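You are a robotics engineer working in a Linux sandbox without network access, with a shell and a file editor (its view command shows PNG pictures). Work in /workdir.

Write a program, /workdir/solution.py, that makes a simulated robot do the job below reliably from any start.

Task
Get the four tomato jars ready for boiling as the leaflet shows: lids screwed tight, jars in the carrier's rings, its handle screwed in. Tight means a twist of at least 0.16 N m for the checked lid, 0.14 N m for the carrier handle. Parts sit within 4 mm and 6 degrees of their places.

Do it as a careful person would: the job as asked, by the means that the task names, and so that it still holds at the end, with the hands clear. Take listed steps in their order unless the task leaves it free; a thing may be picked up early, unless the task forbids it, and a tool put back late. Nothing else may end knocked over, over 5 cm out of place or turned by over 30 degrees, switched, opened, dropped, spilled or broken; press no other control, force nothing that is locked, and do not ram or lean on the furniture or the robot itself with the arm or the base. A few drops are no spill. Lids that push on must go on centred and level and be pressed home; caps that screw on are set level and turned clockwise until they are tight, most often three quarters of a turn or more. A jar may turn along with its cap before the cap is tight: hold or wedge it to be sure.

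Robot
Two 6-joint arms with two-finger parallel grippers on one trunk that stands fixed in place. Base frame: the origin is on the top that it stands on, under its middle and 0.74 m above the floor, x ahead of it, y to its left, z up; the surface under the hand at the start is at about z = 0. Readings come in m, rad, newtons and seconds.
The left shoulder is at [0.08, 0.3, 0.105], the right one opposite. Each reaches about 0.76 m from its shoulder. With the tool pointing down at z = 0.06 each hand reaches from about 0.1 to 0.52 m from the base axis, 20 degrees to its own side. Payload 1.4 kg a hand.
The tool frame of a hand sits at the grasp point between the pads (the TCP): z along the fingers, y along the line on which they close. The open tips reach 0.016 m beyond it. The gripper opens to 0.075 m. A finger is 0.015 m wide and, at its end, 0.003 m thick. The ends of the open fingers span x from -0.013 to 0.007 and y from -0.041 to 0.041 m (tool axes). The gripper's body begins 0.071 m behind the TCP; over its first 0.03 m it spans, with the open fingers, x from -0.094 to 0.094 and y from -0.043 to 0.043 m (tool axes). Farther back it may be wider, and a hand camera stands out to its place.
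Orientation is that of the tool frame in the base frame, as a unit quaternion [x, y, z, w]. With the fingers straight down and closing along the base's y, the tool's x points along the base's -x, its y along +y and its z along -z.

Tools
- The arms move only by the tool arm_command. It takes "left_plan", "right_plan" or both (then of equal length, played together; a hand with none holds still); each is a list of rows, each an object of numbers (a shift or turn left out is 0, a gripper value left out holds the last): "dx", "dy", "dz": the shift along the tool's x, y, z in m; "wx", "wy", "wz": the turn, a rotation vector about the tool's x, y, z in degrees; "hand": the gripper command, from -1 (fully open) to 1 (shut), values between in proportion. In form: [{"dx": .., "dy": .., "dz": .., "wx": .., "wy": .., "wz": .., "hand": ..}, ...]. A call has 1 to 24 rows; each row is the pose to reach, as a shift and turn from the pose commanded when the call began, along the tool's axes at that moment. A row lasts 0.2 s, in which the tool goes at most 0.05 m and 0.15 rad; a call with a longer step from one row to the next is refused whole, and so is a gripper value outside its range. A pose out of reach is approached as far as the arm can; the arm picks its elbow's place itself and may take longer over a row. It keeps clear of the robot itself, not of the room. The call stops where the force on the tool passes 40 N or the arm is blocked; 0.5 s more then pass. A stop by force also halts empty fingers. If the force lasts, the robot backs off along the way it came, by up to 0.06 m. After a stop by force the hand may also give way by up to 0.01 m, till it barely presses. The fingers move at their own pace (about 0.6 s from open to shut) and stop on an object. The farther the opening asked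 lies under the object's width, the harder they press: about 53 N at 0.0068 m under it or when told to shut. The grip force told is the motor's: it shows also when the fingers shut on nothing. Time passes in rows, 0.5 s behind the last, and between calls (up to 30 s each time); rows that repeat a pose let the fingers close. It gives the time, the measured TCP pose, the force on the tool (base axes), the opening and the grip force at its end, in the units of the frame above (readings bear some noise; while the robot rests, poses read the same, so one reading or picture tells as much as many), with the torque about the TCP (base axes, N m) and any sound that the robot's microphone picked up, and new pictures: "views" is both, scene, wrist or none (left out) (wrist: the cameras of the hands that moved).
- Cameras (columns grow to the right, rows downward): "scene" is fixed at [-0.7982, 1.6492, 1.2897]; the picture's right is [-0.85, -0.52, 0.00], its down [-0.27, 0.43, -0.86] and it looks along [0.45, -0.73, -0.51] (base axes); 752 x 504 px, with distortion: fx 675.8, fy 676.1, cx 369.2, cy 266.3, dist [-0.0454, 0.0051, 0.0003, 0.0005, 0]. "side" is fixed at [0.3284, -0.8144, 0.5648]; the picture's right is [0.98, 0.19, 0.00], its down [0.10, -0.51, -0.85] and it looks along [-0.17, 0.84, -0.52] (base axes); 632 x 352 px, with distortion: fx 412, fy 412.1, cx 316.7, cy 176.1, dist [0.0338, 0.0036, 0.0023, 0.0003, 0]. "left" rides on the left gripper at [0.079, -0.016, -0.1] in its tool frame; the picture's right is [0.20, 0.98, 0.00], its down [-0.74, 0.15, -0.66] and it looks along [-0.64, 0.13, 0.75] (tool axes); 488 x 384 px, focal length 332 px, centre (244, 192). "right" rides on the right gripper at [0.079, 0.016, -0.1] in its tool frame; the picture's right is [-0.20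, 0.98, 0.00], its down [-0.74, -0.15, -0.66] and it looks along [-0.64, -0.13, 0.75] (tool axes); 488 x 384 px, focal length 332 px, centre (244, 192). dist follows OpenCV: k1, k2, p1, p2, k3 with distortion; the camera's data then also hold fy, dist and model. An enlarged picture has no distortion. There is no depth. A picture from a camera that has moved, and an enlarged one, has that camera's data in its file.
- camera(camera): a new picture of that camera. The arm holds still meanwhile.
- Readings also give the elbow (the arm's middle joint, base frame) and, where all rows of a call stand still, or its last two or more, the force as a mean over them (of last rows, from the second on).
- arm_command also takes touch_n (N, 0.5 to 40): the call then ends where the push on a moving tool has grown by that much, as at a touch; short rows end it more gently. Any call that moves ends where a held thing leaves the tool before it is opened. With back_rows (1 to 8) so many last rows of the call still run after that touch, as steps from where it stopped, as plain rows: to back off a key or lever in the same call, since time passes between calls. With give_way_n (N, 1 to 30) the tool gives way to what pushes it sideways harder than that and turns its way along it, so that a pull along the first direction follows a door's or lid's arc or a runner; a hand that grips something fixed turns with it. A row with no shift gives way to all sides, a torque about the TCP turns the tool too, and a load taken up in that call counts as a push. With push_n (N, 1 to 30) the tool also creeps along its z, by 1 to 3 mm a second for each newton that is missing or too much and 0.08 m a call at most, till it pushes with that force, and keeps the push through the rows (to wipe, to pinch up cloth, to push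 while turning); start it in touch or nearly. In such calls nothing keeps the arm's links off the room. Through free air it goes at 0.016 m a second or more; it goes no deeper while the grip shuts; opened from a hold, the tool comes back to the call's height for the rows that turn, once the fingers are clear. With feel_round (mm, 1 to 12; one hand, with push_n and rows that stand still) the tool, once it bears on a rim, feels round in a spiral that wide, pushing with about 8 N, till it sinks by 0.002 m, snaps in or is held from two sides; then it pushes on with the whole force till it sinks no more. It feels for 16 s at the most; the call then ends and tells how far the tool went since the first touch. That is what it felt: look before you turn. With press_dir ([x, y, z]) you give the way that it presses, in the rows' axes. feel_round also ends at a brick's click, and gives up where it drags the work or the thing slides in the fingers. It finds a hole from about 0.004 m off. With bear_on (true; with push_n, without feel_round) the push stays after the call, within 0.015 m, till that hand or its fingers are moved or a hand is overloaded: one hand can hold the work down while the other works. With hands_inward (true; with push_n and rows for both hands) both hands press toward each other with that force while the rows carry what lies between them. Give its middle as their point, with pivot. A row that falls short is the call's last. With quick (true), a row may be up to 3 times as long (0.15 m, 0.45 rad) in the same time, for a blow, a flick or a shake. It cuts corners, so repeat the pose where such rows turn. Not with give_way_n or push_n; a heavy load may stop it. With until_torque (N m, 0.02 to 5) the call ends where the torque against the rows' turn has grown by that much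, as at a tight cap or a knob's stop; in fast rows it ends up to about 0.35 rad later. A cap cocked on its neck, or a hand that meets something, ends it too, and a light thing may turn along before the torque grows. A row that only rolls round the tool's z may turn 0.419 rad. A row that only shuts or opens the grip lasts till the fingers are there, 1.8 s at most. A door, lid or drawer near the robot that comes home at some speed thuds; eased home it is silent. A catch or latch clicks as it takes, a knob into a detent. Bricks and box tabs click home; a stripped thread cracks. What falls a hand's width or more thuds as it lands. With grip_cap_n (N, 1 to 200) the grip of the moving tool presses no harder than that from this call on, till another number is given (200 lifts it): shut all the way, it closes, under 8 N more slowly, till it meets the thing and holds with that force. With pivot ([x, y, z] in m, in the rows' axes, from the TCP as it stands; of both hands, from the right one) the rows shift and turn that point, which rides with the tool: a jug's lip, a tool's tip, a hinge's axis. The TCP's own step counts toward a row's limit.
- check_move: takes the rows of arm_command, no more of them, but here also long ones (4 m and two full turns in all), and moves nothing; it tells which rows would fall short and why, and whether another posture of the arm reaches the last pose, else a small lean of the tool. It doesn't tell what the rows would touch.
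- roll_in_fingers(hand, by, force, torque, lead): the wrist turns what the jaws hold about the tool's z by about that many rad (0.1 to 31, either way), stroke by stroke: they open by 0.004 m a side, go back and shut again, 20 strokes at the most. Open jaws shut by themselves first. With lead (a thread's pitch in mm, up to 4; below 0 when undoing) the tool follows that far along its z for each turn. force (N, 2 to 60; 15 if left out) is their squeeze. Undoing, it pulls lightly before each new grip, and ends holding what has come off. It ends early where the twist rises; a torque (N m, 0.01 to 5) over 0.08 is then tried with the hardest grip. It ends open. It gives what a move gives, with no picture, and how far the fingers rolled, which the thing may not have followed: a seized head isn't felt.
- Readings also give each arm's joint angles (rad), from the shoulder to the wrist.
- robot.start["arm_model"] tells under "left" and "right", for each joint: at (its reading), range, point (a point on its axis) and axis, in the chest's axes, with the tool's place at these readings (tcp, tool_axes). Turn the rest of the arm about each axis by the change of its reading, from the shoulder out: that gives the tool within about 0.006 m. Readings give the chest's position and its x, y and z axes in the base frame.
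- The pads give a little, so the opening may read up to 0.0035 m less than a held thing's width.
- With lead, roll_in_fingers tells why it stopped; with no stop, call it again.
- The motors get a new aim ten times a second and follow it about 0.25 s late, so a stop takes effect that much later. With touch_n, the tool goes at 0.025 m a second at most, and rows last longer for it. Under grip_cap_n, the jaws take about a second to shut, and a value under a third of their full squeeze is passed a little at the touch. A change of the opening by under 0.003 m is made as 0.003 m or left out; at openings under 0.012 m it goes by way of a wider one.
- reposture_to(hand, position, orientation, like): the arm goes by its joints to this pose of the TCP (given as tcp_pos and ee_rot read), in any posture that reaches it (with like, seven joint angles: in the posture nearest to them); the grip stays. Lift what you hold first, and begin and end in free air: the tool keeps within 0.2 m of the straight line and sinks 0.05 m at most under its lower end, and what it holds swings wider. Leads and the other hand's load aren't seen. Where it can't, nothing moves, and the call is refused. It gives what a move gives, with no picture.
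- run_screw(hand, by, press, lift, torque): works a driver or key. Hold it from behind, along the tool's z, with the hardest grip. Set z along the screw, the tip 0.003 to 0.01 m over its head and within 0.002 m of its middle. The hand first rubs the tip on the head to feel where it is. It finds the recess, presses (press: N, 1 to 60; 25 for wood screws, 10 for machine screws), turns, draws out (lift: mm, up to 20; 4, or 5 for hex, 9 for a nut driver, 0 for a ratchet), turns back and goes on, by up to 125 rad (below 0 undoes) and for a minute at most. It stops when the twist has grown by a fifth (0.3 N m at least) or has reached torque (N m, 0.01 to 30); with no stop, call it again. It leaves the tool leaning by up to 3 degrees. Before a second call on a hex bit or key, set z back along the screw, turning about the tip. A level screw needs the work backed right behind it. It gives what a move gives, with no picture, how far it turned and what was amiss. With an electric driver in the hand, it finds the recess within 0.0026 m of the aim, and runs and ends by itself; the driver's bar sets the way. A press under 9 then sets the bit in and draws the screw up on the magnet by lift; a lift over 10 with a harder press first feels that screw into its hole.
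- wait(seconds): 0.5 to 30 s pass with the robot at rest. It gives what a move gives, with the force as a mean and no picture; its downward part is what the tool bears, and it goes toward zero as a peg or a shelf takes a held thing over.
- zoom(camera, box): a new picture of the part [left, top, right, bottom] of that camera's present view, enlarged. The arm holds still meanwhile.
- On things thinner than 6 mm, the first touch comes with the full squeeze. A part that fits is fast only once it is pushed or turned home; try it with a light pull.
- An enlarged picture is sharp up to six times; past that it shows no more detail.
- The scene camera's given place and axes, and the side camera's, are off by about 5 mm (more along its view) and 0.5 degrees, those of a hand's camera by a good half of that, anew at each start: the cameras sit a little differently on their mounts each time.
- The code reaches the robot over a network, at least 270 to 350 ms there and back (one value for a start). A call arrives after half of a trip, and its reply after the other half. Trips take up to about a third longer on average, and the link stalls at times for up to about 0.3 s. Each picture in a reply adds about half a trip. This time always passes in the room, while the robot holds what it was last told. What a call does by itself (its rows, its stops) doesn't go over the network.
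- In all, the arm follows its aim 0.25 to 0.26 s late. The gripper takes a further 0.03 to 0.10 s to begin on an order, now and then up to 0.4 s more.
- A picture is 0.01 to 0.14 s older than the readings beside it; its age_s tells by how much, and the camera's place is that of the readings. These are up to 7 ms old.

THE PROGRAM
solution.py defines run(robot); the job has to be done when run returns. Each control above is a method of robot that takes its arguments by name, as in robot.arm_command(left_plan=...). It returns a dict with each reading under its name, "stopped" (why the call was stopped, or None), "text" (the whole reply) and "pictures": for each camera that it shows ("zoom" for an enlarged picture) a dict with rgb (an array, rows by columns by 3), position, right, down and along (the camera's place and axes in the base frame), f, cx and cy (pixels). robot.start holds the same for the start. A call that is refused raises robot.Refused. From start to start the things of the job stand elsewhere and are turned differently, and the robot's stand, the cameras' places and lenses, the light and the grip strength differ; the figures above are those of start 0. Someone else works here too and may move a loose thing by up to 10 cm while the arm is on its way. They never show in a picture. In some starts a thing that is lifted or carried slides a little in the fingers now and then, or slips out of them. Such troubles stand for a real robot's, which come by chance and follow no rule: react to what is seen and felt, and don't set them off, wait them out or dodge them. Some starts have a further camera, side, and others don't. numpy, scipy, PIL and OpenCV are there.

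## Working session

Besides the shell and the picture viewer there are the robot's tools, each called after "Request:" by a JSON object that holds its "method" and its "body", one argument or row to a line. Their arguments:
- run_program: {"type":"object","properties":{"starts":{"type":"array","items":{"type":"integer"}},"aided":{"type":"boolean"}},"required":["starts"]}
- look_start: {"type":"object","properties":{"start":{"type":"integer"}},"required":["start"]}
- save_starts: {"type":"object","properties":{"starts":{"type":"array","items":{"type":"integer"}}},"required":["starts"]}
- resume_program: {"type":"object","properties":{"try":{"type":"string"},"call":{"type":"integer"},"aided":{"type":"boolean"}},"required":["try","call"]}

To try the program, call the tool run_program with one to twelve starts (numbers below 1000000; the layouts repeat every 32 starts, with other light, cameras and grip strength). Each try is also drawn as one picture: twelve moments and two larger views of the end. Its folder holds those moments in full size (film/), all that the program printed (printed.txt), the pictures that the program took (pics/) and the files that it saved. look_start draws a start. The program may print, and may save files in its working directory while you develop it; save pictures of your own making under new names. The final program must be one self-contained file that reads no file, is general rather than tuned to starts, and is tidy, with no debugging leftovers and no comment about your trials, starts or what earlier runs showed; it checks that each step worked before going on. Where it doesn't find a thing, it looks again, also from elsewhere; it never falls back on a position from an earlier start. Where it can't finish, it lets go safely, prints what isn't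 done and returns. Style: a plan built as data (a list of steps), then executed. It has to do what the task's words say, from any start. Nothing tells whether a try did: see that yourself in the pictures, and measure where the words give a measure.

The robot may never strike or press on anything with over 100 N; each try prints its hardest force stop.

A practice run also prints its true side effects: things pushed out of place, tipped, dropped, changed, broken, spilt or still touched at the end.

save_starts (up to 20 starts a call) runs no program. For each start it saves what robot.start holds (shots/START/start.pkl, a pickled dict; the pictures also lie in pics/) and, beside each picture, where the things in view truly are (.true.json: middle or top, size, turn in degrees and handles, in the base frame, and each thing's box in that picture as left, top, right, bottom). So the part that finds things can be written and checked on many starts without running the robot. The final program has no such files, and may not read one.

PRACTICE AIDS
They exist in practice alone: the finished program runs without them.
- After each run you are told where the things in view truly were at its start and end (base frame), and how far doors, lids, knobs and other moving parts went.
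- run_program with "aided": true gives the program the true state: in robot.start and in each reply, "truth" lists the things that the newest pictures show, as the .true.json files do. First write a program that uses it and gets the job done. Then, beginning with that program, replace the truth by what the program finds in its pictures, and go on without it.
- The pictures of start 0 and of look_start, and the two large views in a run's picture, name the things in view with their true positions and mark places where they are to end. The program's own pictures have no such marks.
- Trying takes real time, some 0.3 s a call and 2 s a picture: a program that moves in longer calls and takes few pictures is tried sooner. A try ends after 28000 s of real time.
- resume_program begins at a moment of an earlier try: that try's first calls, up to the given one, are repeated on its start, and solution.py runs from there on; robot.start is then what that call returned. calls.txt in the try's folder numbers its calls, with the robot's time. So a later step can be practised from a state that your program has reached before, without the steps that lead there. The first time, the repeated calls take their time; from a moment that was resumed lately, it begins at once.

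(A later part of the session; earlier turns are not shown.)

```bash
cd /workdir; cat src/h_plan.py src/e_see.py
```

```text
from g_cell import *  # DEV
# ---------------------------------------------------------------------------
# Grips, and choosing which arm takes a part how, and where to
# ---------------------------------------------------------------------------


class Grip:
    """The tool's pose on a part, up to a turn about the part's axis, with its cost at any place and at a seat."""

    def __init__(self, lean, height, depth, width, back, cost=0.0, seat_cost=np.inf, play=0.016):
        self.T = pose(height * Z) @ turn(1, np.pi - rad(lean)) @ pose([0.003, 0, -depth])
        self.height, self.width, self.back, self.cost, self.seat_cost = height, width, back, cost, seat_cost
        self.opening = width + play

    def carrying(self, kind):
        return np.column_stack([apply(inv(self.T), kind.spheres[:, :3]), kind.spheres[:, 3]])

    def as_it_lies(self, T):
        """This grip on a part seen at T in the tool's frame; the pads centre it between them."""
        axis = T[:3, 2] * [1, 0, 1]
        middle = apply(T, self.height * Z) * [1, 0, 1] - self.height * unit(axis)
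        grip = copy.copy(self)
        grip.T = inv(pose(middle, rot(1, np.arctan2(axis[0], axis[2]))))
        return grip


class Held:
    def __init__(self, thing, grip):
        self.thing, self.grip = thing, grip


GRIPS = {
    JAR: [Grip(lean, 0.014, 0, 2 * JAR_R, 0.06, abs(lean) / 200, (lean / 32) ** 2) for lean in (0, 10, -10, 20, -20, 30, 38, 45)]
    + [Grip(lean, 0.008, 0, 2 * JAR_R, 0.055, 0.25) for lean in (-35, 50, 55, 60, -48, -55)]
    + [Grip(sign * lean, 0, 0, 2 * JAR_R, 0.055, 0.1) for lean in (70, 90, 110, 125, 135) for sign in (1, -1)],
    LID: [Grip(lean, 0.008 * abs(np.sin(rad(lean))), 0.0125, 2 * LID_R, 0.035, (lean / 45) ** 2, (lean / 26) ** 2)
          for lean in (0, 10, -10, 20, -20, 30, -30, 40, -38)],
    HANDLE: [Grip(lean, 0.057, 0.005, 2 * KNOB_R, 0.04, 0.1, 0.0) for lean in (48, 56, 64, 72, 80, 90, -48, -56)]
    + [Grip(sign * lean, 0.012, 0.009, 2 * ROD_R, 0.04, 0.1) for lean in (55, 72, 90, 108, 125) for sign in (1, -1)],
}
CRAMPED_GRIPS = {
    JAR: [Grip(lean, 0.018, 0, 2 * JAR_R, 0.06, 0.8, (lean / 32) ** 2, 0.009) for lean in range(-30, 50, 10)]
    + [Grip(sign * lean, height, depth, 2 * JAR_R, 0.05, 0.6 + 20 * abs(height), play=0.01) for sign in (1, -1)
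       for lean in (50, 60, 75, 90, 105, 120, 130) for height in (-0.02, -0.01, 0, 0.01, 0.017) for depth in (0, 0.008)],
    LID: [Grip(lean, 0.008 * abs(np.sin(rad(lean))), 0.0135, 2 * LID_R, 0.03, 0.8 + (lean / 45) ** 2, (lean / 26) ** 2, 0.008)
          for lean in range(-40, 45, 5)],
    HANDLE: [Grip(sign * lean, height, 0.01, 2 * ROD_R, 0.04, 0.6, play=0.012)
             for sign in (1, -1) for lean in (50, 70, 90, 110, 130) for height in (-0.025, -0.005, 0.025)],
}
# Grips for turning, and for holding a jar still in its ring with fingertips that reach just past its axis.
LID_TURNS = [Grip(lean, 0.002, 0.0112, 2 * LID_R, 0.025, (lean / 40) ** 2, play=0.012)
             for lean in (0, 8, -8, 15, -15, 22, 30, -30, 38, 45, 52)]
KNOB_TURNS = [Grip(lean, 0.058, 0.004, 2 * KNOB_R, 0.03, (lean / 30) ** 2) for lean in (0, 10, 20, 30, 40, 50)]
PINCHES = [Grip(lean, height - short / np.tan(rad(abs(lean))), TIP + short / np.sin(rad(abs(lean))), 2 * JAR_R, 0.035,
                (66 - abs(lean)) / 50 + (lean > 0) + cost, play=0.009)
           for lean in (-38, -45, -52, -59, -66, 52, 59, 66) for height in (-0.007, 0.002, 0.01, 0.015)
           for past, cost in ((0.006, 0), (0.002, 2), (-0.002, 6)) for short in [0.01 * np.cos(rad(lean)) - past]]
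AROUND = turn(2, rad(np.arange(0, 360, 7.5)))
LIFT = 0.04
RELAY_COST = 2.0


def lifted(T, by):
    """Poses higher by this much; close to an arm's foot, whose shoulder overhangs, also farther from it."""
    away = (T[..., :3, 3] - np.where(T[..., 1:2, 3] > 0, foot("left"), foot("right"))) * [1, 1, 0]
    return pose(by * Z + np.minimum(by, LIFT) * ramp(norm(away), 0.15, 0.12)[..., None] * unit(away)) @ T


def holds(cell, arm, thing, places, grip, rise=LIFT):
    """For each place of a part, the best tool pose of a grip and its cost.

    The open hand has to get there along its fingers, and the part has to be able to rise from there."""
    T = (places[:, None] @ AROUND @ grip.T).reshape(-1, 4, 4)
    cost = np.where((T[:, 2, 2] < 0.1) & (np.abs(T[:, 2, 1]) < 0.45), grip.cost + 2 * np.abs(T[:, 2, 1]) ** 2, np.inf)
    shapes = cell.shapes(arm, [thing], parked=True)
    empty, loaded = Space(arm, shapes, grip.opening), Space(arm, shapes, grip.width, grip.carrying(thing.kind))
    stages = [(T, empty), (backed(T, grip.back), empty), (lifted(T, rise), loaded)]
    for poses, _ in stages:
        live = np.isfinite(cost)
        slack = arm.reach(poses[live])[1]
        cost[live] += np.where(slack > 0.035, 0.15 * ramp(slack, 0.25, 0.03), np.inf)
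    for poses, space in stages:
        live = np.isfinite(cost)
        if live.any():
            clear = space.clearance(inverse(arm.hand, poses[live])[0])
            cost[live] += np.where(clear > 0.004, 0.5 * ramp(clear, 0.014, 0.004), np.inf)
    cost = (cost + cell.bad_luck(T)).reshape(len(places), -1)
    best = cost.argmin(1) + len(AROUND) * np.arange(len(places))
    return T[best], cost.min(1)


def free_places(cell, thing, upright, most):
    """Poses at which a part could rest on the table or a board, well clear of all else."""
    kind = thing.kind
    sides = [T[1, 3] for T in cell.boards] + [cell.carrier[1, 3]]
    x, y, heading = grid(np.arange(0.12, 0.45, 0.025), np.arange(min(sides) - 0.08, max(sides) + 0.08, 0.025),
                         [0] if upright else rad(np.arange(0, 360, 20)))
    height = kind.half if upright else (kind.body[0][0] + kind.body[-1][0]) / 2
    slope = 0 if upright else np.pi / 2 - (kind.body[0][0] - kind.body[-1][0]) / (1.6 * kind.half)
    T = pose(np.column_stack([x, y, np.full(len(x), height)])) @ turn(2, heading) @ turn(1, slope)
    centres, radii = apply(T, kind.spheres[:, :3]), kind.spheres[:, 3]
    shapes = cell.obstacles([thing]) + [cylinder(pose(foot(hand)), 0.09, -0.2, 0) for hand in SIDE]
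    shapes.append(cylinder(cell.carrier, PLATE_R + 0.01, 0, 0.2))
    good = np.minimum.reduce([(shape(centres) - radii).min(1) for shape in shapes]) > 0.015
    for board in cell.boards:
        outside = box(board, [*-BOARD_HALF, -1], [*BOARD_HALF, 1])(centres)
        on = (outside + radii).max(1) < -0.003
        good &= on | ((outside - radii).min(1) > 0.01)
        T[on, 2, 3] += BOARD_H
    return cell.rng.permutation(T[good])[:most]


def first_move(cell, thing, goals, rise=LIFT, seat=True):
    """The cheapest way to bring a part to one of the goals, putting it down twice at most on the way.

    Returns its cost, and the arm, grip and place of its first move; the place is None for a goal."""
    def costs(ways, places, rise=LIFT):
        return np.array([holds(cell, arm, thing, places, grip, rise)[1] for arm, grip in ways]).T
    ways = list(itertools.product(cell.arms, GRIPS[thing.kind]))
    start = costs(ways, thing.T[None])[0]
    if start.min() > 0.7:
        more = list(itertools.product(cell.arms, CRAMPED_GRIPS[thing.kind]))
        cramped = costs(more, thing.T[None])[0]
        keep = [k for k in np.argsort(cramped)[:10] if np.isfinite(cramped[k])]
        ways, start = ways + [more[k] for k in keep], np.r_[start, cramped[keep]]
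    end = costs(ways, goals, rise).min(0) + [grip.seat_cost if seat else 0 for _, grip in ways]
    direct = start + end + 2 * RELAY_COST * (seat and thing.kind is JAR and not thing.upright)
    best = direct.min(), *ways[direct.argmin()], None
    places, table = np.zeros((0, 4, 4)), np.zeros((0, len(ways)))
    useful = [k for k in range(len(ways)) if np.isfinite(min(start[k], end[k]))]
    for upright, most, enough in ((True, 60, 1.4 * RELAY_COST), (False, 150, 2.4 * RELAY_COST)):
        if best[0] < enough or thing.kind is (HANDLE if upright else LID) or np.isinf(max(start.min(), end.min())):
            continue
        more = free_places(cell, thing, upright, most)
        if not len(more):
            continue
        part = np.full((len(more), len(ways)), np.inf)
        tried = range(len(ways)) if thing.kind is JAR and not thing.upright else useful
        part[:, tried] = costs([ways[k] for k in tried], more)
        places, table = np.r_[places, more], np.r_[table, part]
        onward = (table + end).min(1) + RELAY_COST
        onward = np.minimum(onward, (table + (table + onward[:, None]).min(0)).min(1) + RELAY_COST)
        total = start + table + onward[:, None]
        place, way = np.unravel_index(total.argmin(), total.shape)
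        if total.min() < best[0]:
            best = total.min(), *ways[way], places[place]
    return best


class Round:
    """The poses of one arm in one grip all round an upright part, clockwise, with their clearance."""
    STEP = np.pi / 32

    def __init__(self, cell, thing, arm, grip):
        self.arm, self.grip = arm, grip
        self.T = pose(thing.at) @ turn(2, -self.STEP * np.arange(64)) @ grip.T
        stack = [other for other in cell.things if other.seat == thing.seat]
        space = Space(arm, cell.shapes(arm, stack, parked=True), grip.opening)
        self.q, clear = zip(space.rate(raised(self.T, -0.003), 0.04), space.rate(backed(self.T, grip.back), 0.02))
        self.clear, self.cost = np.minimum(*clear), grip.cost + cell.bad_luck(self.T)

    def best_stroke(self, enough, other=None):
        """The cost of its handiest stroke, clear of the other arm's shape, and its arm, grip, first pose and length."""
        clear, live = self.clear.copy(), self.clear > 0.004
        if other is not None and live.any():
            space = Space(self.arm, [other], self.grip.opening)
            clear[live] = np.minimum(clear[live], np.minimum(*(space.clearance(q[live]) for q in self.q)) + 0.005)
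        ahead = clear[(np.arange(64)[:, None] + np.arange(enough + 1)) % 64]
        usable = np.cumprod(ahead > 0.004, 1)
        steps = usable.sum(1) - 1
        cramped = 2 * (usable * ramp(ahead, 0.014, 0.004)).sum(1) / np.maximum(steps + 1, 1)
        cost = np.where(steps > 2, 2 * enough / np.maximum(steps, 1) - 2, np.inf) + self.cost + cramped
        return cost.min(), (self.arm, self.grip, self.T[cost.argmin()], steps[cost.argmin()] * self.STEP)


def plan_strokes(cell, thing, grips):
    """The arm, grip, first pose and length (rad) of the strokes with which to screw a part down."""
    cost, strokes = min((Round(cell, thing, arm, grip).best_stroke(22) for arm in cell.arms for grip in grips),
                        key=lambda pair: pair[0])
    if np.isinf(cost):
        raise Trouble(f"no arm has room to turn the {thing.kind.name}")
    return strokes


def plan_held_strokes(cell, lid, jar):
    """The arm, grip and pose with which to hold a jar still, and the strokes of the other arm on its lid."""
    pinches = [(around.cost[k] + ramp(around.clear[k], 0.012, 0.003), around, k)
               for around in (Round(cell, jar, arm, grip) for arm in cell.arms for grip in PINCHES)
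               for k in np.nonzero(around.clear > 0.003)[0]]
    turns = [Round(cell, lid, arm, grip) for arm in cell.arms for grip in LID_TURNS]
    least, best = np.inf, None
    for cost, pinch, k in sorted(pinches, key=lambda entry: entry[0]):
        if cost > least - 0.3:
            break
        other = balls(robot_spheres(pinch.arm.hand, inverse(pinch.arm.hand, pinch.T[k])[0], pinch.grip.opening))
        for around in turns:
            if around.arm is not pinch.arm and cost + around.grip.cost < least:
                more, strokes = around.best_stroke(6, other)
                if cost + more < least:
                    least, best = cost + more, ((pinch.arm, pinch.grip, pinch.T[k]), strokes)
    if best is None:
        raise Trouble("the hands have no room to hold the jar and turn its lid")
    trace("turning", round(least, 2), len(pinches))  # DEV
    return best
from d_calib import *  # DEV
# ---------------------------------------------------------------------------
# Colours
# ---------------------------------------------------------------------------


def ramp(value, zero, one):
    return np.clip((value - zero) / (one - zero), 0, 1)


def white_of(views):
    """A camera's colour cast, from the paper, the steel and the table's wood in its pictures."""
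    pixels = np.vstack([view.rgb[::4, ::4].reshape(-1, 3) for view in views]).astype(float)
    pixels = pixels[(pixels.max(1) < 250) & (pixels.min(1) > 25)]
    blue = pixels[:, 2] / pixels.sum(1) * (pixels.min(1) > 110)
    white = np.array([1.04, 1.02, 0.94])
    if (blue > 0.28).sum() > 500:
        white = np.median(pixels[blue > np.percentile(blue[blue > 0.28], 40)], 0)
    r, g, b = (pixels / white).T
    wood = 3 * g - 2 * b - r > 0.05 * (r + g + b)
    if wood.sum() > 500:
        white[1] /= np.clip(np.percentile(((r + b) / (2 * g))[wood], 70), 0.95, 1.05)
    return white / white.mean()


class Tones:
    """How red, how like wood and how dark a view is at given pixels, and whether these are in sight."""

    def __init__(self, view, pixels):
        flat = pixels.reshape(-1, pixels.shape[-2], 2)
        colour = sample(view.rgb, flat).reshape(pixels.shape[:-1] + (3,)) / view.arm.white.astype(np.float32)
        r, g, b = np.moveaxis(colour, -1, 0)
        total = r + g + b + 25
        self.red, self.wood = (r - 2 * g + b) / total, (3 * g - 2 * b - r) / total
        self.dark = np.log((3 * np.percentile(view.rgb[::16, ::16], 70) + 25) / total)
        self.free = sample(view.free, flat).reshape(total.shape) > 250


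def plain(tones):
    return ramp(tones.wood, 0.075, 0.015)


def checked(tones):
    return ramp(tones.wood, 0.13, 0.02)


def tomato(tones):
    return ramp(tones.red, 0.0, 0.4)


def behind_glass(tones):
    return ramp(tones.wood, 0.05, -0.1)


def dark(tones):
    return ramp(tones.dark, 0.5, 1.3)


def black(tones):
    return (ramp(tones.wood, 0.09, 0.03) + dark(tones)) / 2


# ---------------------------------------------------------------------------
# Fitting outlines. A model lists cylinders along z: radius, low, high, colour.
# Without length it is a disc; with low above high, a disc sunk under a rim.
# ---------------------------------------------------------------------------

LID_TOP = [(0.0249, LID_H / 2, LID_H / 2, checked)]
JAR_TOP = [(0.0212, JAR_H / 2, 0.0345, tomato)]
JAR_SIDE = [(0.024, -0.036, 0.024, behind_glass), (0.021, 0.024, 0.036, behind_glass)]
# Bare steel mirrors the table along its edges, so it looks thinner than it is.
HANDLE_SIDE = [(0.0152, 0.044, 0.068, black), (0.0033, -0.048, 0.040, plain), (0.0098, -0.069, -0.0525, plain)]
KNOB_TOP = [(0.0152, 0.044, 0.068, dark)]
STUD_END = [(0.003, PLATE_H - STUD_TOP, -0.0012, None), (0.002, 0, 0, None)]
SOCKET_END = [(0.0119, 0, 0.0147, None), (0.0119, 0.0147, 0.0147, None), (ROD_R, 0.02, 0.04, None)]


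def outline(model, eye):
    """For each cylinder, the points of its outline from the eye, and the outline's direction there."""
    across = np.cross(Z, CIRCLE)
    for k, (radius, low, high, _) in enumerate(model):
        side = CIRCLE @ eye > radius
        if low >= high:
            shown = np.abs(CIRCLE @ eye - radius) * radius * (eye[2] - low) > (low - high) * norm(eye[:2]) ** 2 / 2
            shown &= eye[2] - low > 0.2 * norm(eye)
            yield (radius * CIRCLE + np.where(side, low, high)[:, None] * Z)[shown], across[shown]
            continue
        tops, bottoms = side != (eye[2] > high), side != (eye[2] < low)
        step = 1 if radius > 0.02 else 2
        points = [(radius * CIRCLE[tops] + high * Z)[::step], (radius * CIRCLE[bottoms] + low * Z)[::step]]
        along = [across[tops][::step], across[bottoms][::step]]
        if norm(eye[:2]) > 1.2 * radius:
            heights = np.arange(low + 0.002, high, 0.004)[:, None] * Z
            for sign in (1, -1):
                a = np.arctan2(eye[1], eye[0]) + sign * np.arccos(radius / norm(eye[:2]))
                points.append(radius * rot(2, a)[:, 0] + heights)
                along.append(np.tile(Z, (len(heights), 1)))
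        points, along = np.vstack(points), np.vstack(along)
        shown = np.ones(len(points), bool)
        rays = points[:, None] + unit(eye - points)[:, None] * np.arange(-0.15, 0.15, 0.003)[:, None]
        for other in model[:k] + model[k + 1:]:
            shown &= cylinder(pose(), *other[:3])(rays).min(1) > 0.001
        yield points[shown], along[shown]


def edges(view, model, T, shift, within):
    """Outline points in sight, their outward normals in the picture, how far out the edge lies, and if one does."""
    eye = apply(inv(T), view.T[:3, 3])
    scale = view.f / norm(eye)
    step = max(0.0004 * scale, 0.5)
    half = int(max(within * scale, 1.5) / step + 1)
    offsets = np.arange(-half - 3, half + 3) * step + step / 2
    found = []
    for (points, along), (_, low, high, colour) in zip(outline(model, eye), model):
        if not len(points):
            continue
        pixels = view.project(apply(T, points))
        ways = unit(view.project(apply(T, points + 1e-4 * along)) - pixels)
        normals = ways[:, ::-1] * [1, -1]
        normals *= np.sign(((pixels - view.project(apply(T, (low + high) / 2 * Z))) * normals).sum(1))[:, None]
        lines = pixels[:, None] + shift[:2] + normals[:, None] * (offsets[:, None] + shift[2])
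        tones = Tones(view, lines + ways[:, None] * np.array([-2, 0, 2])[:, None, None, None] * step)
        profile = colour(tones).mean(0)
        drop = ndimage.correlate1d(profile, np.array([2, 3, 3, -3, -3, -2]) / 8, axis=1)[:, 3:-2]
        drop *= ndimage.minimum_filter1d(tones.free.all(0), 6, axis=1)[:, 3:-2]
        at = np.clip((drop * (1 - 0.4 * np.linspace(-1, 1, 2 * half + 1) ** 2)).argmax(1), 1, 2 * half - 1)
        before, peak, after = (drop[np.arange(len(at)), at + k] for k in (-1, 0, 1))
        fine = np.clip((after - before) / np.maximum(4 * peak - 2 * before - 2 * after, 1e-3), -1, 1)
        sight = tones.free[1, :, half:half + 6].all(1)
        found.append([part[sight] for part in (points, normals, (at - half + fine) * step, peak > 0.2)])
    return [np.concatenate(parts) for parts in zip(*found)] or [np.zeros((0, 3)), np.zeros((0, 2)), np.zeros(0), np.zeros(0, bool)]


def fit_outline(model, guess, views, spread, within=0.012, trust_last=False):
    """The pose whose outline best fits the edges in the views, with a share of fitting points for each view.

    spread is how far the guess may be off: level, in height, in heading (rad) and in slope (rad)."""
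    T, shifts = guess, np.zeros((len(views), 3))
    level_axis = np.cross(Z, guess[:3, 2])
    axes = guess[:3, :3] if norm(level_axis) < 0.5 else frame(Z, guess[:3, 2])[:3, :3]
    moves = np.zeros((5, 6))
    moves[:3, :3], moves[3:, 3:] = np.diag(np.array(spread)[[0, 0, 1]]), (axes[:, :2] * spread[2:]).T
    loose = np.reshape([[0.003 * view.f, 0.003 * view.f, 0.35] for view in views], (-1, 3))
    if trust_last:
        loose[-1, :2] *= 0.1
    x = np.zeros(5 + loose.size)

    def posed(x):
        move = x[..., :5] @ moves
        return pose(guess[:3, 3] + move[..., :3], twist(move)[..., :3, :3] @ guess[:3, :3])
    for within in np.maximum(within * np.array([1, 0.7, 0.45, 0.3, 0.2, 0.1, 0.1]), 0.002):
        rows, gaps, doubts, shares = [np.zeros((0, len(x)))], [[]], [[]], []
        nearby = posed(x[:5] + 1e-3 * np.eye(5))
        for k, view in enumerate(views):
            points, normals, gap, hit = edges(view, model, T, shifts[k], within)
            scale = view.f / norm(view.T[:3, 3] - T[:3, 3])
            shares.append(((hit & (np.abs(gap) < max(0.0012 * scale, 1.0))).sum(), len(hit)))
            change = view.project(apply(nearby, points[hit])) - view.project(apply(T, points[hit]))
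            J = np.zeros((hit.sum(), len(x)))
            J[:, :5] = (change * normals[hit]).sum(-1).T / 1e-3
            J[:, 5 + 3 * k:8 + 3 * k] = np.column_stack([normals, np.ones(len(hit))])[hit] * loose[k]
            rows.append(J)
            gaps.append(gap[hit])
            doubts.append(np.full(hit.sum(), np.hypot(0.7, max(0.0005, within / 5) * scale)))
        J, gap, doubt = np.vstack(rows), np.concatenate(gaps), np.concatenate(doubts)
        step = np.zeros(len(x))
        for _ in range(5):
            weight = 1 / (doubt ** 2 + (gap - J @ step) ** 2)
            step = np.linalg.solve(J.T * weight @ J + np.eye(len(x)), J.T @ (weight * gap) - x)
        x += step
        T, shifts = posed(x), x[5:].reshape(-1, 3) * loose
    return T, np.reshape(shares, (-1, 2))


def match_edges(view, model, near, reach, before=None):
    """Where, level with a near place, an upright model lies best on a picture's edges, and how well (up to 1).

    Edges that an earlier picture from the same place shows too do not count."""
    scale = view.f / norm(view.T[:3, 3] - near)

    def slopes(view):
        light = cv2.GaussianBlur(np.log(view.rgb.astype(np.float32).mean(-1) + 40), (0, 0), 0.0002 * scale)
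        return np.dstack(np.gradient(light)[::-1]) * np.float32(0.001 * scale)
    slope = slopes(view)
    if before is not None:
        slope *= np.minimum(norm(slope - slopes(before)) / (norm(slope) + 1e-3), 1)[..., None]
    for step in (reach / 40, 0.00003):
        parts = [part for body in model for part in outline([body], view.T[:3, 3] - near)]
        points, along = (np.vstack(rows) for rows in zip(*parts))
        ways = unit(view.project(near + points + 1e-4 * along) - view.project(near + points))
        places = chart(near, 40 * step, step, near[2]).reshape(-1, 3)
        there = sample(slope, view.project(places[:, None] + points))
        strength = np.abs((there * ways[:, ::-1] * [1, -1]).sum(-1)) - np.abs((there * ways).sum(-1))
        score = (strength / (norm(there) + 0.15)).mean(1)
        near = places[score.argmax()]
    return near, score.max()
```

```bash
cd /workdir; cat src/a_geom.py src/b_space.py
```

```text
import contextlib
import copy
import itertools

import cv2
import numpy as np
from scipy import ndimage
from scipy.optimize import least_squares
from scipy.spatial import cKDTree
from scipy.spatial.transform import Rotation

# ---------------------------------------------------------------------------
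# The parts (m)
# ---------------------------------------------------------------------------

JAR_R, JAR_H = 0.028, 0.082
LID_R, LID_H = 0.027, 0.012
HANDLE_L, KNOB_R, KNOB_L, SOCKET_R, SOCKET_L, ROD_R = 0.138, 0.0155, 0.028, 0.012, 0.018, 0.005
PLATE_R, PLATE_H, RING_R, RING_TOP = 0.092, 0.009, 0.033, 0.031
STUD_TOP, THREAD_TOP = 0.022, 0.015
BOARD_H, BOARD_HALF, PEG_AT = 0.010, np.array([0.13, 0.10]), 0.086
TRIVET_H, TRIVET_HALF = 0.022, 0.083
RINGS = 0.0403 * np.array([[1, 1, 0], [-1, 1, 0], [-1, -1, 0], [1, -1, 0]])
HOLES = np.array([ring + [r * np.cos(a), r * np.sin(a), PLATE_H] for ring in RINGS
                  for r, a in [(0, 0)] + [(0.017, k * np.pi / 3) for k in range(6)]])

# ---------------------------------------------------------------------------
# Poses: 4 x 4 matrices, singly or in stacks
# ---------------------------------------------------------------------------

X, Y, Z = np.eye(3)
inv = np.linalg.inv
rad = np.radians
CIRCLE = np.array([[np.cos(a), np.sin(a), 0] for a in np.arange(48) * np.pi / 24])


def norm(v):
    return np.linalg.norm(v, axis=-1)


def unit(v):
    return v / np.maximum(norm(v), 1e-12)[..., None]


def angle(a, b):
    return np.arccos(np.clip((unit(a) * unit(b)).sum(-1), -1, 1))


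def rot(axis, a):
    """Rotation matrices about the coordinate axis 0, 1 or 2."""
    a = np.asarray(a, float)
    i, j = (axis + 1) % 3, (axis + 2) % 3
    R = np.zeros(a.shape + (3, 3))
    R[..., axis, axis] = 1
    R[..., i, i] = R[..., j, j] = np.cos(a)
    R[..., j, i] = np.sin(a)
    R[..., i, j] = -R[..., j, i]
    return R


def pose(p=(0, 0, 0), R=np.eye(3)):
    p, R = np.asarray(p, float), np.asarray(R, float)
    T = np.zeros(np.broadcast_shapes(p.shape[:-1], R.shape[:-2]) + (4, 4))
    T[..., :3, :3], T[..., :3, 3], T[..., 3, 3] = R, p, 1
    return T


def turn(axis, a):
    return pose(R=rot(axis, a))


def twist(x):
    """The pose with shift x[:3] and rotation vector x[3:]."""
    return pose(x[..., :3], Rotation.from_rotvec(x[..., 3:]).as_matrix())


def untwist(T):
    return np.concatenate([T[..., :3, 3], Rotation.from_matrix(T[..., :3, :3]).as_rotvec()], -1)


def apply(T, points):
    return points @ np.swapaxes(T[..., :3, :3], -1, -2) + (T[..., None, :3, 3] if T.ndim > 2 else T[:3, 3])


def frame(p, axis):
    """A pose at p with its z along the axis and its y level."""
    z = unit(np.asarray(axis, float))
    y = unit(np.cross(Z, z)) if abs(z[2]) < 0.999999 else Y
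    return pose(p, np.column_stack([np.cross(y, z), y, z]))


def raised(T, by):
    return pose(by * Z) @ T


def backed(T, by):
    return T @ pose(-by * Z)


def between(A, B, step, step_turn=0.1):
    """Poses on the straight way from A (left out) to B."""
    d = untwist(inv(A) @ B)
    n = int(max(1, np.ceil(norm(d[:3]) / step - 1e-6), np.ceil(norm(d[3:]) / step_turn - 1e-6)))
    return A @ twist(np.arange(1, n + 1)[:, None] / n * d)


def grid(*axes):
    """All combinations of the given values, one array for each axis."""
    return [a.ravel() for a in np.meshgrid(*axes, indexing="ij")]


# ---------------------------------------------------------------------------
# Arm kinematics
# ---------------------------------------------------------------------------

SIDE = {"left": 1.0, "right": -1.0}
OTHER = {"left": "right", "right": "left"}
Q_MIN = np.array([-2.583, -1.536, 0.035, -1.536, 0.035, -2.059])
Q_MAX = np.array([3.019, 2.059, 3.054, 1.536, 3.107, 2.059])
UPPER_ARM, FOREARM, WRIST = 0.264, np.array([-0.06, 0, 0.245]), 0.074
WRIST_TO_TCP = np.array([0.044, 0, 0.1662])
OPENING, TIP = 0.075, 0.016


def foot(hand):
    return np.array([0.06, SIDE[hand] * 0.3, 0.105])


def links(hand, q):
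    """Places of shoulder, elbow, both wrist joints and TCP, and the six links' axes."""
    s, q = SIDE[hand], np.asarray(q, float)
    R = [rot(2, -s * q[..., 0])]
    for axis, a in [(1, q[..., 1]), (1, q[..., 2]), (1, q[..., 3]),
                    (0, s * (np.pi / 2 - q[..., 4])), (2, -s * q[..., 5])]:
        R.append(R[-1] @ rot(axis, a))
    P = [foot(hand) + R[0] @ (0.02 * X)]
    for k, arm in [(1, UPPER_ARM * Z), (2, FOREARM), (3, WRIST * Z), (5, WRIST_TO_TCP)]:
        P.append(P[-1] + R[k] @ arm)
    return P, R


def forward(hand, q):
    P, R = links(hand, q)
    return pose(P[-1], R[-1])


def inverse(hand, T):
    """Joint angles for tool poses, and how far each stays from a limit (below 0: out of reach)."""
    s, R = SIDE[hand], T[..., :3, :3]
    w = T[..., :3, 3] - R @ WRIST_TO_TCP - foot(hand)
    swing, out = np.arctan2(w[..., 1], w[..., 0]), norm(w[..., :2])
    R = rot(2, -swing) @ R
    pitch = np.arctan2(R[..., 0, 2], R[..., 2, 2])
    yaw = -np.arcsin(np.clip(R[..., 1, 2], -1, 1))
    R = rot(0, -yaw) @ rot(1, -pitch) @ R
    roll = np.arctan2(R[..., 1, 0], R[..., 0, 0])
    r, h = out - 0.02 - WRIST * np.sin(pitch), w[..., 2] - WRIST * np.cos(pitch)
    a, b = UPPER_ARM, norm(FOREARM)
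    bend = np.arccos(np.clip((r * r + h * h - a * a - b * b) / (2 * a * b), -1, 1))
    shoulder = np.arctan2(r, h) - np.arctan2(b * np.sin(bend), a + b * np.cos(bend))
    elbow = bend - np.arctan2(FOREARM[0], FOREARM[2])
    wrist = (pitch - shoulder - elbow + np.pi) % (2 * np.pi) - np.pi
    q = np.stack([-s * swing, shoulder, elbow, wrist, np.pi / 2 - s * yaw, -s * roll], -1)
    slack = np.minimum(q - Q_MIN, Q_MAX - q).min(-1)
    return q, np.minimum.reduce([slack, bend - 0.25, 4 * (out - 0.06), 1.3 - np.abs(yaw)])


def jacobian(hand, q):
    """How the tool shifts and turns with each joint, and the TCP."""
    P, R = links(hand, q)
    s = SIDE[hand]
    axes = np.stack([-s * R[0][..., 2], R[1][..., 1], R[2][..., 1], R[3][..., 1], -s * R[4][..., 0], -s * R[5][..., 2]], -2)
    levers = P[4][..., None, :] - np.stack([P[0] - 0.02 * R[0][..., 0], P[0], P[1], P[2], P[3], P[3]], -2)
    return np.swapaxes(np.concatenate([np.cross(axes, levers), axes], -1), -1, -2), P[4]


def gravity_torque(hand, q, load=0.0):
    """Rough torques (N m) that the arm's weight and a load (kg) put on the joints."""
    P, R = links(hand, q)
    s = SIDE[hand]
    masses = [(1, 1.0, (P[0] + P[1]) / 2), (2, 0.9, (P[1] + P[2]) / 2), (3, 0.45, (P[2] + P[3]) / 2),
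              (5, 0.7, P[3] + R[5] @ [0.005, 0, 0.07]), (5, load, P[4])]
    joints = [(1, P[0], R[1][..., 1]), (2, P[1], R[2][..., 1]), (3, P[2], R[3][..., 1]),
              (4, P[3], -s * R[4][..., 0]), (5, P[3], -s * R[5][..., 2])]
    torque = np.zeros(np.shape(q))
    for j, at, axis in joints:
        moment = sum(m * (c - at) for k, m, c in masses if k >= j)
        torque[..., j] = 9.81 * (moment[..., 0] * axis[..., 1] - moment[..., 1] * axis[..., 0])
    return torque
from a_geom import *  # DEV
# ---------------------------------------------------------------------------
# Free space: the robot as spheres, the things round it as distance functions
# ---------------------------------------------------------------------------

FINGER = np.array([(x, z, r) for z, r, xs in [
    (0.014, 0.002, (0.005, -0.003, -0.011)),
    (0.002, 0.003, (0.004, -0.009, -0.022)),
    (-0.012, 0.0045, (0.003, -0.016, -0.035)),
    (-0.028, 0.0065, (0.001, -0.015, -0.032, -0.050)),
    (-0.045, 0.009, (-0.001, -0.022, -0.045, -0.066)),
    (-0.060, 0.012, (-0.003, -0.024, -0.045, -0.066, -0.085))] for x in xs])
PALM = np.array([(x, y, -0.081, 0.017) for x in (-0.08, -0.056, -0.032, -0.008) for y in (-0.032, 0, 0.032)]
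                + [(-0.044, 0, z, 0.032) for z in (-0.11, -0.14, -0.17)]
                + [(-0.083, 0, -0.1, 0.019), (0.087, -0.017, -0.109, 0.019), (0.06, -0.013, -0.114, 0.008),
                   (0.035, -0.01, -0.117, 0.008), (0.01, -0.007, -0.12, 0.008)])
NOTHING = np.zeros((0, 4))


def hand_spheres(hand, width):
    """Rows of x, y, z and radius in the tool frame; the fingers come first."""
    x, z, r = FINGER.T
    fingers = [np.column_stack([x, s * (width / 2 + r), z, r]) for s in (1, -1)]
    return np.vstack(fingers + [PALM * [1, SIDE[hand], 1, 1]])


def arm_spheres(hand, q):
    """Centres and radii for wrist, forearm and upper arm."""
    P, R = links(hand, q)
    parts = [(P[3] + R[3] @ [-0.055, 0, 0], 0.044), (P[2] + R[3] @ [0, 0.015, 0], 0.042),
             (P[2] + R[3] @ [0, -0.015, 0], 0.042), (P[1] + R[2] @ [-0.03, 0, 0.02], 0.05)]
    parts += [(P[1] + R[2] @ [-0.06, 0, z], 0.036) for z in (0.06, 0.11, 0.16, 0.2)]
    parts += [(P[0] + R[1] @ (z * Z), 0.04) for z in (0.06, 0.11, 0.16, 0.21)] + [(P[1], 0.05)]
    return np.stack([c for c, _ in parts], -2), np.array([r for _, r in parts])


def cylinder(T, radius, low, high):
    """Distance to a cylinder along the z of T, from low to high."""
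    def distance(points):
        p = (points - T[:3, 3]) @ T[:3, :3]
        a = np.hypot(p[..., 0], p[..., 1]) - radius
        b = np.abs(p[..., 2] - (low + high) / 2) - (high - low) / 2
        return np.hypot(np.maximum(a, 0), np.maximum(b, 0)) + np.minimum(np.maximum(a, b), 0)
    return distance


def box(T, low, high):
    low, high = np.array(low), np.array(high)

    def distance(points):
        d = np.abs((points - T[:3, 3]) @ T[:3, :3] - (low + high) / 2) - (high - low) / 2
        return norm(np.maximum(d, 0)) + np.minimum(d.max(-1), 0)
    return distance


def balls(spheres):
    """Distance to spheres (rows of x, y, z, radius), up to 0.09 m."""
    sizes = np.ceil(spheres[:, 3] / 0.017)
    trees = [(cKDTree(spheres[sizes == size, :3]), np.r_[spheres[sizes == size, 3], 0]) for size in np.unique(sizes)]

    def distance(points):
        nearest = [(tree.query(points, distance_upper_bound=0.13), radii) for tree, radii in trees]
        return np.minimum(np.minimum.reduce([gap - radii[k] for (gap, k), radii in nearest]), 0.09)
    return distance


def level(height):
    return lambda points: points[..., 2] - height


MAST = [cylinder(pose(), 0.065, 0, 0.1), cylinder(frame(0.06 * Z, [-0.28, 0, 1]), 0.055, 0, 1.0)]


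class Space:
    """Where one arm may be, with a given opening and load, among given shapes."""

    def __init__(self, arm, shapes, width=OPENING, load=NOTHING):
        self.arm, self.hand, self.shapes = arm, arm.hand, shapes
        hand = hand_spheres(arm.hand, width)
        hand[2 * len(FINGER):, 3] += 0.004
        self.tool = np.vstack([hand, load])

    def clearance(self, q):
        """The least distance to the shapes and to the arm's own foot and upper arm."""
        q = np.atleast_2d(q)
        if len(q) > 1500:
            return np.concatenate([self.clearance(part) for part in np.array_split(q, len(q) // 1000 + 1)])
        P, R = links(self.hand, q)
        arm, arm_radii = arm_spheres(self.hand, q)
        centres = np.concatenate([apply(pose(P[4], R[5]), self.tool[:, :3]), arm], 1)
        radii = np.r_[self.tool[:, 3], arm_radii + 0.004]
        least = np.minimum.reduce([(shape(centres) - radii).min(-1) for shape in self.shapes])
        n = len(self.tool) + 3
        p = (centres[:, :n] - P[0][:, None]) @ R[0]
        base = cylinder(pose([-0.02, 0, -0.105]), 0.037, 0, 0.07)(p)
        shoulder = cylinder(turn(0, np.pi / 2), 0.036, -0.042, 0.042)(p)
        upper = cylinder(pose(), 0.034, 0, UPPER_ARM)((centres[:, :n] - P[0][:, None]) @ R[1])
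        return np.minimum(least, (np.minimum.reduce([base, shoulder, upper]) - radii[:n]).min(-1) - 0.003)

    def rate(self, T, slack=0.03):
        """Joint angles and clearance for a stack of tool poses; -1 where out of reach."""
        q, spare = self.arm.reach(T)
        clear = np.full(len(T), -1.0)
        if (spare > slack).any():
            clear[spare > slack] = self.clearance(q[spare > slack])
        return q, clear

    def route(self, start, goal, margin, rng):
        """Corners of a way in joint space that keeps the margin, less only close to its ends."""
        ends = np.array([start, goal])
        tight = np.minimum(self.clearance(ends) - 0.003, margin)
        slack = min(self.arm.reach(forward(self.hand, ends))[1].min(), 0.02) - 0.01
        reach = np.array([0.4, 0.4, 0.35, 0.25, 0.2, 0.1])

        def free(a, b):
            q = a + (b - a) * np.linspace(0, 1, int(np.abs(b - a) @ reach / 0.015) + 2)[:, None]
            need = np.minimum(margin, (tight + 0.1 * np.abs(q[:, None] - ends) @ reach).min(1))
            if (self.clearance(q[::-4]) < need[::-4]).any():
                return False
            again, spare = self.arm.reach(forward(self.hand, q))
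            return np.abs(again - q).max() < 1e-3 and spare.min() > slack and (self.clearance(q) >= need).all()

        def shortened(way):
            corners = [way[0]]
            while len(way) > 1:
                way = way[next(k for k in range(len(way) - 1, 0, -1) if k == 1 or free(way[0], way[k])):]
                corners.append(way[0])
            return corners

        if free(start, goal):
            return [start, goal]
        # Two trees of ways grow from the ends, by steps that tend upward and into open space, until they meet.
        trees = [[start]], [[goal]]
        for k in range(600):
            tree, other = trees[k % 2], trees[1 - k % 2]
            way = tree[int(len(tree) * rng.uniform() ** 0.7)]
            steps = rng.normal([0, -0.8, 0, 0.2, 0, 0], 1, (8, 6)) * rng.choice([0.04, 0.1, 0.25])
            options = np.clip(way[-1] + steps, Q_MIN + 0.05, Q_MAX - 0.04)
            q = options[np.minimum(self.clearance(options), margin + 0.01).argmax()]
            if free(way[-1], q):
                tree.append(way + [q])
                for far in (other[0], min(other, key=lambda far: np.abs(far[-1] - q) @ reach)):
                    if free(q, far[-1]):
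                        return shortened((way + [q] + far[::-1])[::-1 if k % 2 else 1])
        return None
```

```bash
cd /workdir; cat dev/lg.py dev/jt.py dev/rec.py; for s in 22 7 5 29; do echo == $s; grep -n -E "TROUBLE|STEP|ring" runs/025_start$s/notes.txt | cut -c1-170; done
```

```text
import pickle,sys,numpy as np
np.set_printoptions(precision=1,suppress=True,linewidth=250)
L=pickle.load(open(f"/workdir/runs/{sys.argv[1].replace('_','_start')}/log.pkl",'rb'))
for e in eval('L[%s]'%sys.argv[2]):
    a=e['args'];h='left' if 'left_plan' in a else 'right'
    if e['name']!='arm_command': print(e['n'],e['name']);continue
    if 'refused' in e: print(e['n'],e['refused']);continue
    t=' | '.join(l for l in e['text'].split('\n') if not l.startswith(('left_','right_','time_s','chest','truth','right joints','left joints')))[:260]
    r=a[h+'_plan'];print(e['n'],h[0],len(r),np.array([r[-1][k]*m for k,m in zip(('dx','dy','dz','wx','wy','wz'),(1e3,)*3+(1,)*3)]),r[0].get('hand',''),[k for k in a if 'plan' not in k and k!='press_dir'],np.array(e[h+'_tcp_pos'])*1e3,e[h+'_force'],e[h+'_torque'][2],e[h+'_width'],t)
import pickle,sys,numpy as np
np.set_printoptions(precision=1,suppress=True,linewidth=250)
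L=pickle.load(open(f"/workdir/runs/{sys.argv[1].replace('_','_start')}/log.pkl",'rb'))
for n in eval('np.r_[%s]'%sys.argv[2]):
    e=L[n];T=e.get('truth') or []
    print(n,e['name'][:4],e.get('left_width'),e.get('right_width'),' '.join(f"{x['name'][-3:]}{(np.array(x['centre'])*1e3).round().astype(int)}t{x['tilt']}y{x['yaw']:.0f}" for x in T if x['name'] in ('tomato jar','jar carrier')))
"""Development only: a robot wrapper that logs every call."""
import pickle,time,sys,builtins
class Rec:
    def __init__(s,robot):
        s._r=robot;s.start=robot.start;s.Refused=robot.Refused;s.log=[];s.tag='';s.truth=robot.start.get('truth');s.t=0
        s._add('start',{},robot.start,0)
    def _add(s,name,k,r,wall):
        e={a:b for a,b in r.items() if a!='pictures'}
        e['pictures']={c:{a:b for a,b in p.items() if a!='rgb'} for c,p in r.get('pictures',{}).items()}
        e.update(name=name,args=k,wall=wall,tag=s.tag,n=len(s.log));s.log.append(e)
        if r.get('truth'): s.truth=r['truth']
        s.t=r.get('time_s',s.t)
    def __getattr__(s,name):
        def f(**k):
            t=time.time()
            try: r=getattr(s._r,name)(**k)
            except s.Refused as e:
                s._add(name,k,{'refused':str(e)},0);raise
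            s._add(name,k,r,time.time()-t);return r
        return f
    def save(s): pickle.dump(s.log,open('log.pkl','wb'))
_f=None
def note(*a):
    global _f
    if _f is None: _f=open('notes.txt','w',buffering=1)
    print(*a,file=_f)
== 22
1:   0.0 c0 v0 STEP find the carrier and the parts
14: 198.5 c95 v43 STEP stand jar 1 in its ring
15: 206.4 c98 v44 ring [-12.8  16.4   0.4]
28: 279.7 c128 v51 TROUBLE stand jar 1 in its ring the jar does not sit in its place
43: 406.3 c193 v80 TROUBLE see if the jar has got to its place the jar does not sit in its place
44: 406.3 c193 v80 STEP stand jar 1 in its ring
45: 408.1 c195 v81 ring [ 9.2 -1.6  1.5]
51: 440.6 c208 v84 TROUBLE stand jar 1 in its ring the jar slipped out of the fingers
66: 568.2 c275 v114 STEP stand jar 2 in its ring
67: 577.0 c278 v115 ring None
79: 641.8 c307 v122 TROUBLE stand jar 2 in its ring the jar does not sit in its place
93: 770.5 c373 v151 TROUBLE see if the jar has got to its place the jar does not sit in its place
94: 770.5 c373 v151 STEP stand jar 2 in its ring
95: 774.3 c375 v152 ring [-2.4 -0.4 -0.4]
107: 832.8 c408 v159 STEP stand jar 3 in its ring
108: 845.7 c412 v160 ring [0.4 0.4 0. ]
119: 900.0 c439 v166 STEP stand jar 4 in its ring
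120: 903.8 c441 v167 ring None
== 7
1:   0.0 c0 v0 STEP find the carrier and the parts
17: 220.7 c108 v47 STEP stand jar 1 in its ring
18: 229.9 c111 v48 ring None
29: 281.8 c138 v54 STEP stand jar 2 in its ring
30: 284.5 c140 v55 ring [ 1.6  5.2 -0. ]
44: 363.2 c175 v64 STEP stand jar 3 in its ring
45: 373.3 c178 v65 ring [-0.8  0.4 -0. ]
60: 463.8 c216 v75 STEP stand jar 4 in its ring
61: 475.9 c220 v76 ring [ 0.   0.4 -0.4]
== 5
1:   0.0 c0 v0 STEP find the carrier and the parts
13: 189.8 c93 v42 STEP stand jar 1 in its ring
14: 193.3 c95 v43 ring [-0.4  0.  -0. ]
25: 237.4 c118 v49 STEP stand jar 2 in its ring
26: 240.8 c120 v50 ring [ 0.4  0.8 -0. ]
38: 299.8 c150 v57 STEP stand jar 3 in its ring
39: 302.5 c152 v58 ring [-0.4 -1.2 -0. ]
50: 348.4 c175 v64 STEP stand jar 4 in its ring
51: 351.6 c177 v65 ring [0.8 1.2 0. ]
57: 379.0 c190 v68 TROUBLE stand jar 4 in its ring the left arm has no room for the jar
68: 503.2 c255 v93 STEP stand jar 4 in its ring
69: 506.3 c257 v94 ring [-0.4  0.   0. ]
75: 536.7 c271 v97 TROUBLE stand jar 4 in its ring the left arm has no room for the jar
86: 660.0 c337 v122 STEP stand jar 4 in its ring
87: 667.6 c340 v123 ring [-0.4 -0.9 -0.4]
98: 732.4 c364 v128 TROUBLE stand jar 4 in its ring the jar did not go into its place
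109: 867.3 c432 v153 STEP stand jar 4 in its ring
110: 870.9 c434 v154 ring [ 1.2 -0.8  0.8]
== 29
1:   0.0 c0 v0 STEP find the carrier and the parts
14: 201.2 c96 v43 STEP stand jar 1 in its ring
15: 213.0 c100 v44 ring [-0.4 -1.2  0. ]
26: 283.5 c126 v50 STEP stand jar 2 in its ring
27: 287.0 c128 v51 ring [2.  0.4 0.4]
35: 382.9 c152 v56 TROUBLE stand jar 2 in its ring the jar was stopped on its way down
37: 391.3 c157 v57 TROUBLE put the jar down the jar was stopped on its way down
39: 400.5 c162 v58 TROUBLE put the jar down the jar was stopped on its way down
41: 405.6 c165 v59 TROUBLE put the jar down the jar was stopped on its way down
56: 557.8 c242 v91 STEP stand jar 2 in its ring
57: 569.1 c246 v92 ring [-2.   0.8 -0.4]
68: 630.2 c275 v98 STEP stand jar 3 in its ring
69: 638.7 c278 v99 ring [0.  0.4 0. ]
80: 732.5 c307 v106 TROUBLE stand jar 3 in its ring the jar is no longer where it was
93: 865.9 c376 v136 STEP stand jar 3 in its ring
94: 869.0 c378 v137 ring [ 0.8 -2.4  0.4]
125:1107.3 c463 v155 STEP stand jar 4 in its ring
126:1110.6 c465 v156 ring [-0.8  3.2 -0.8]
```

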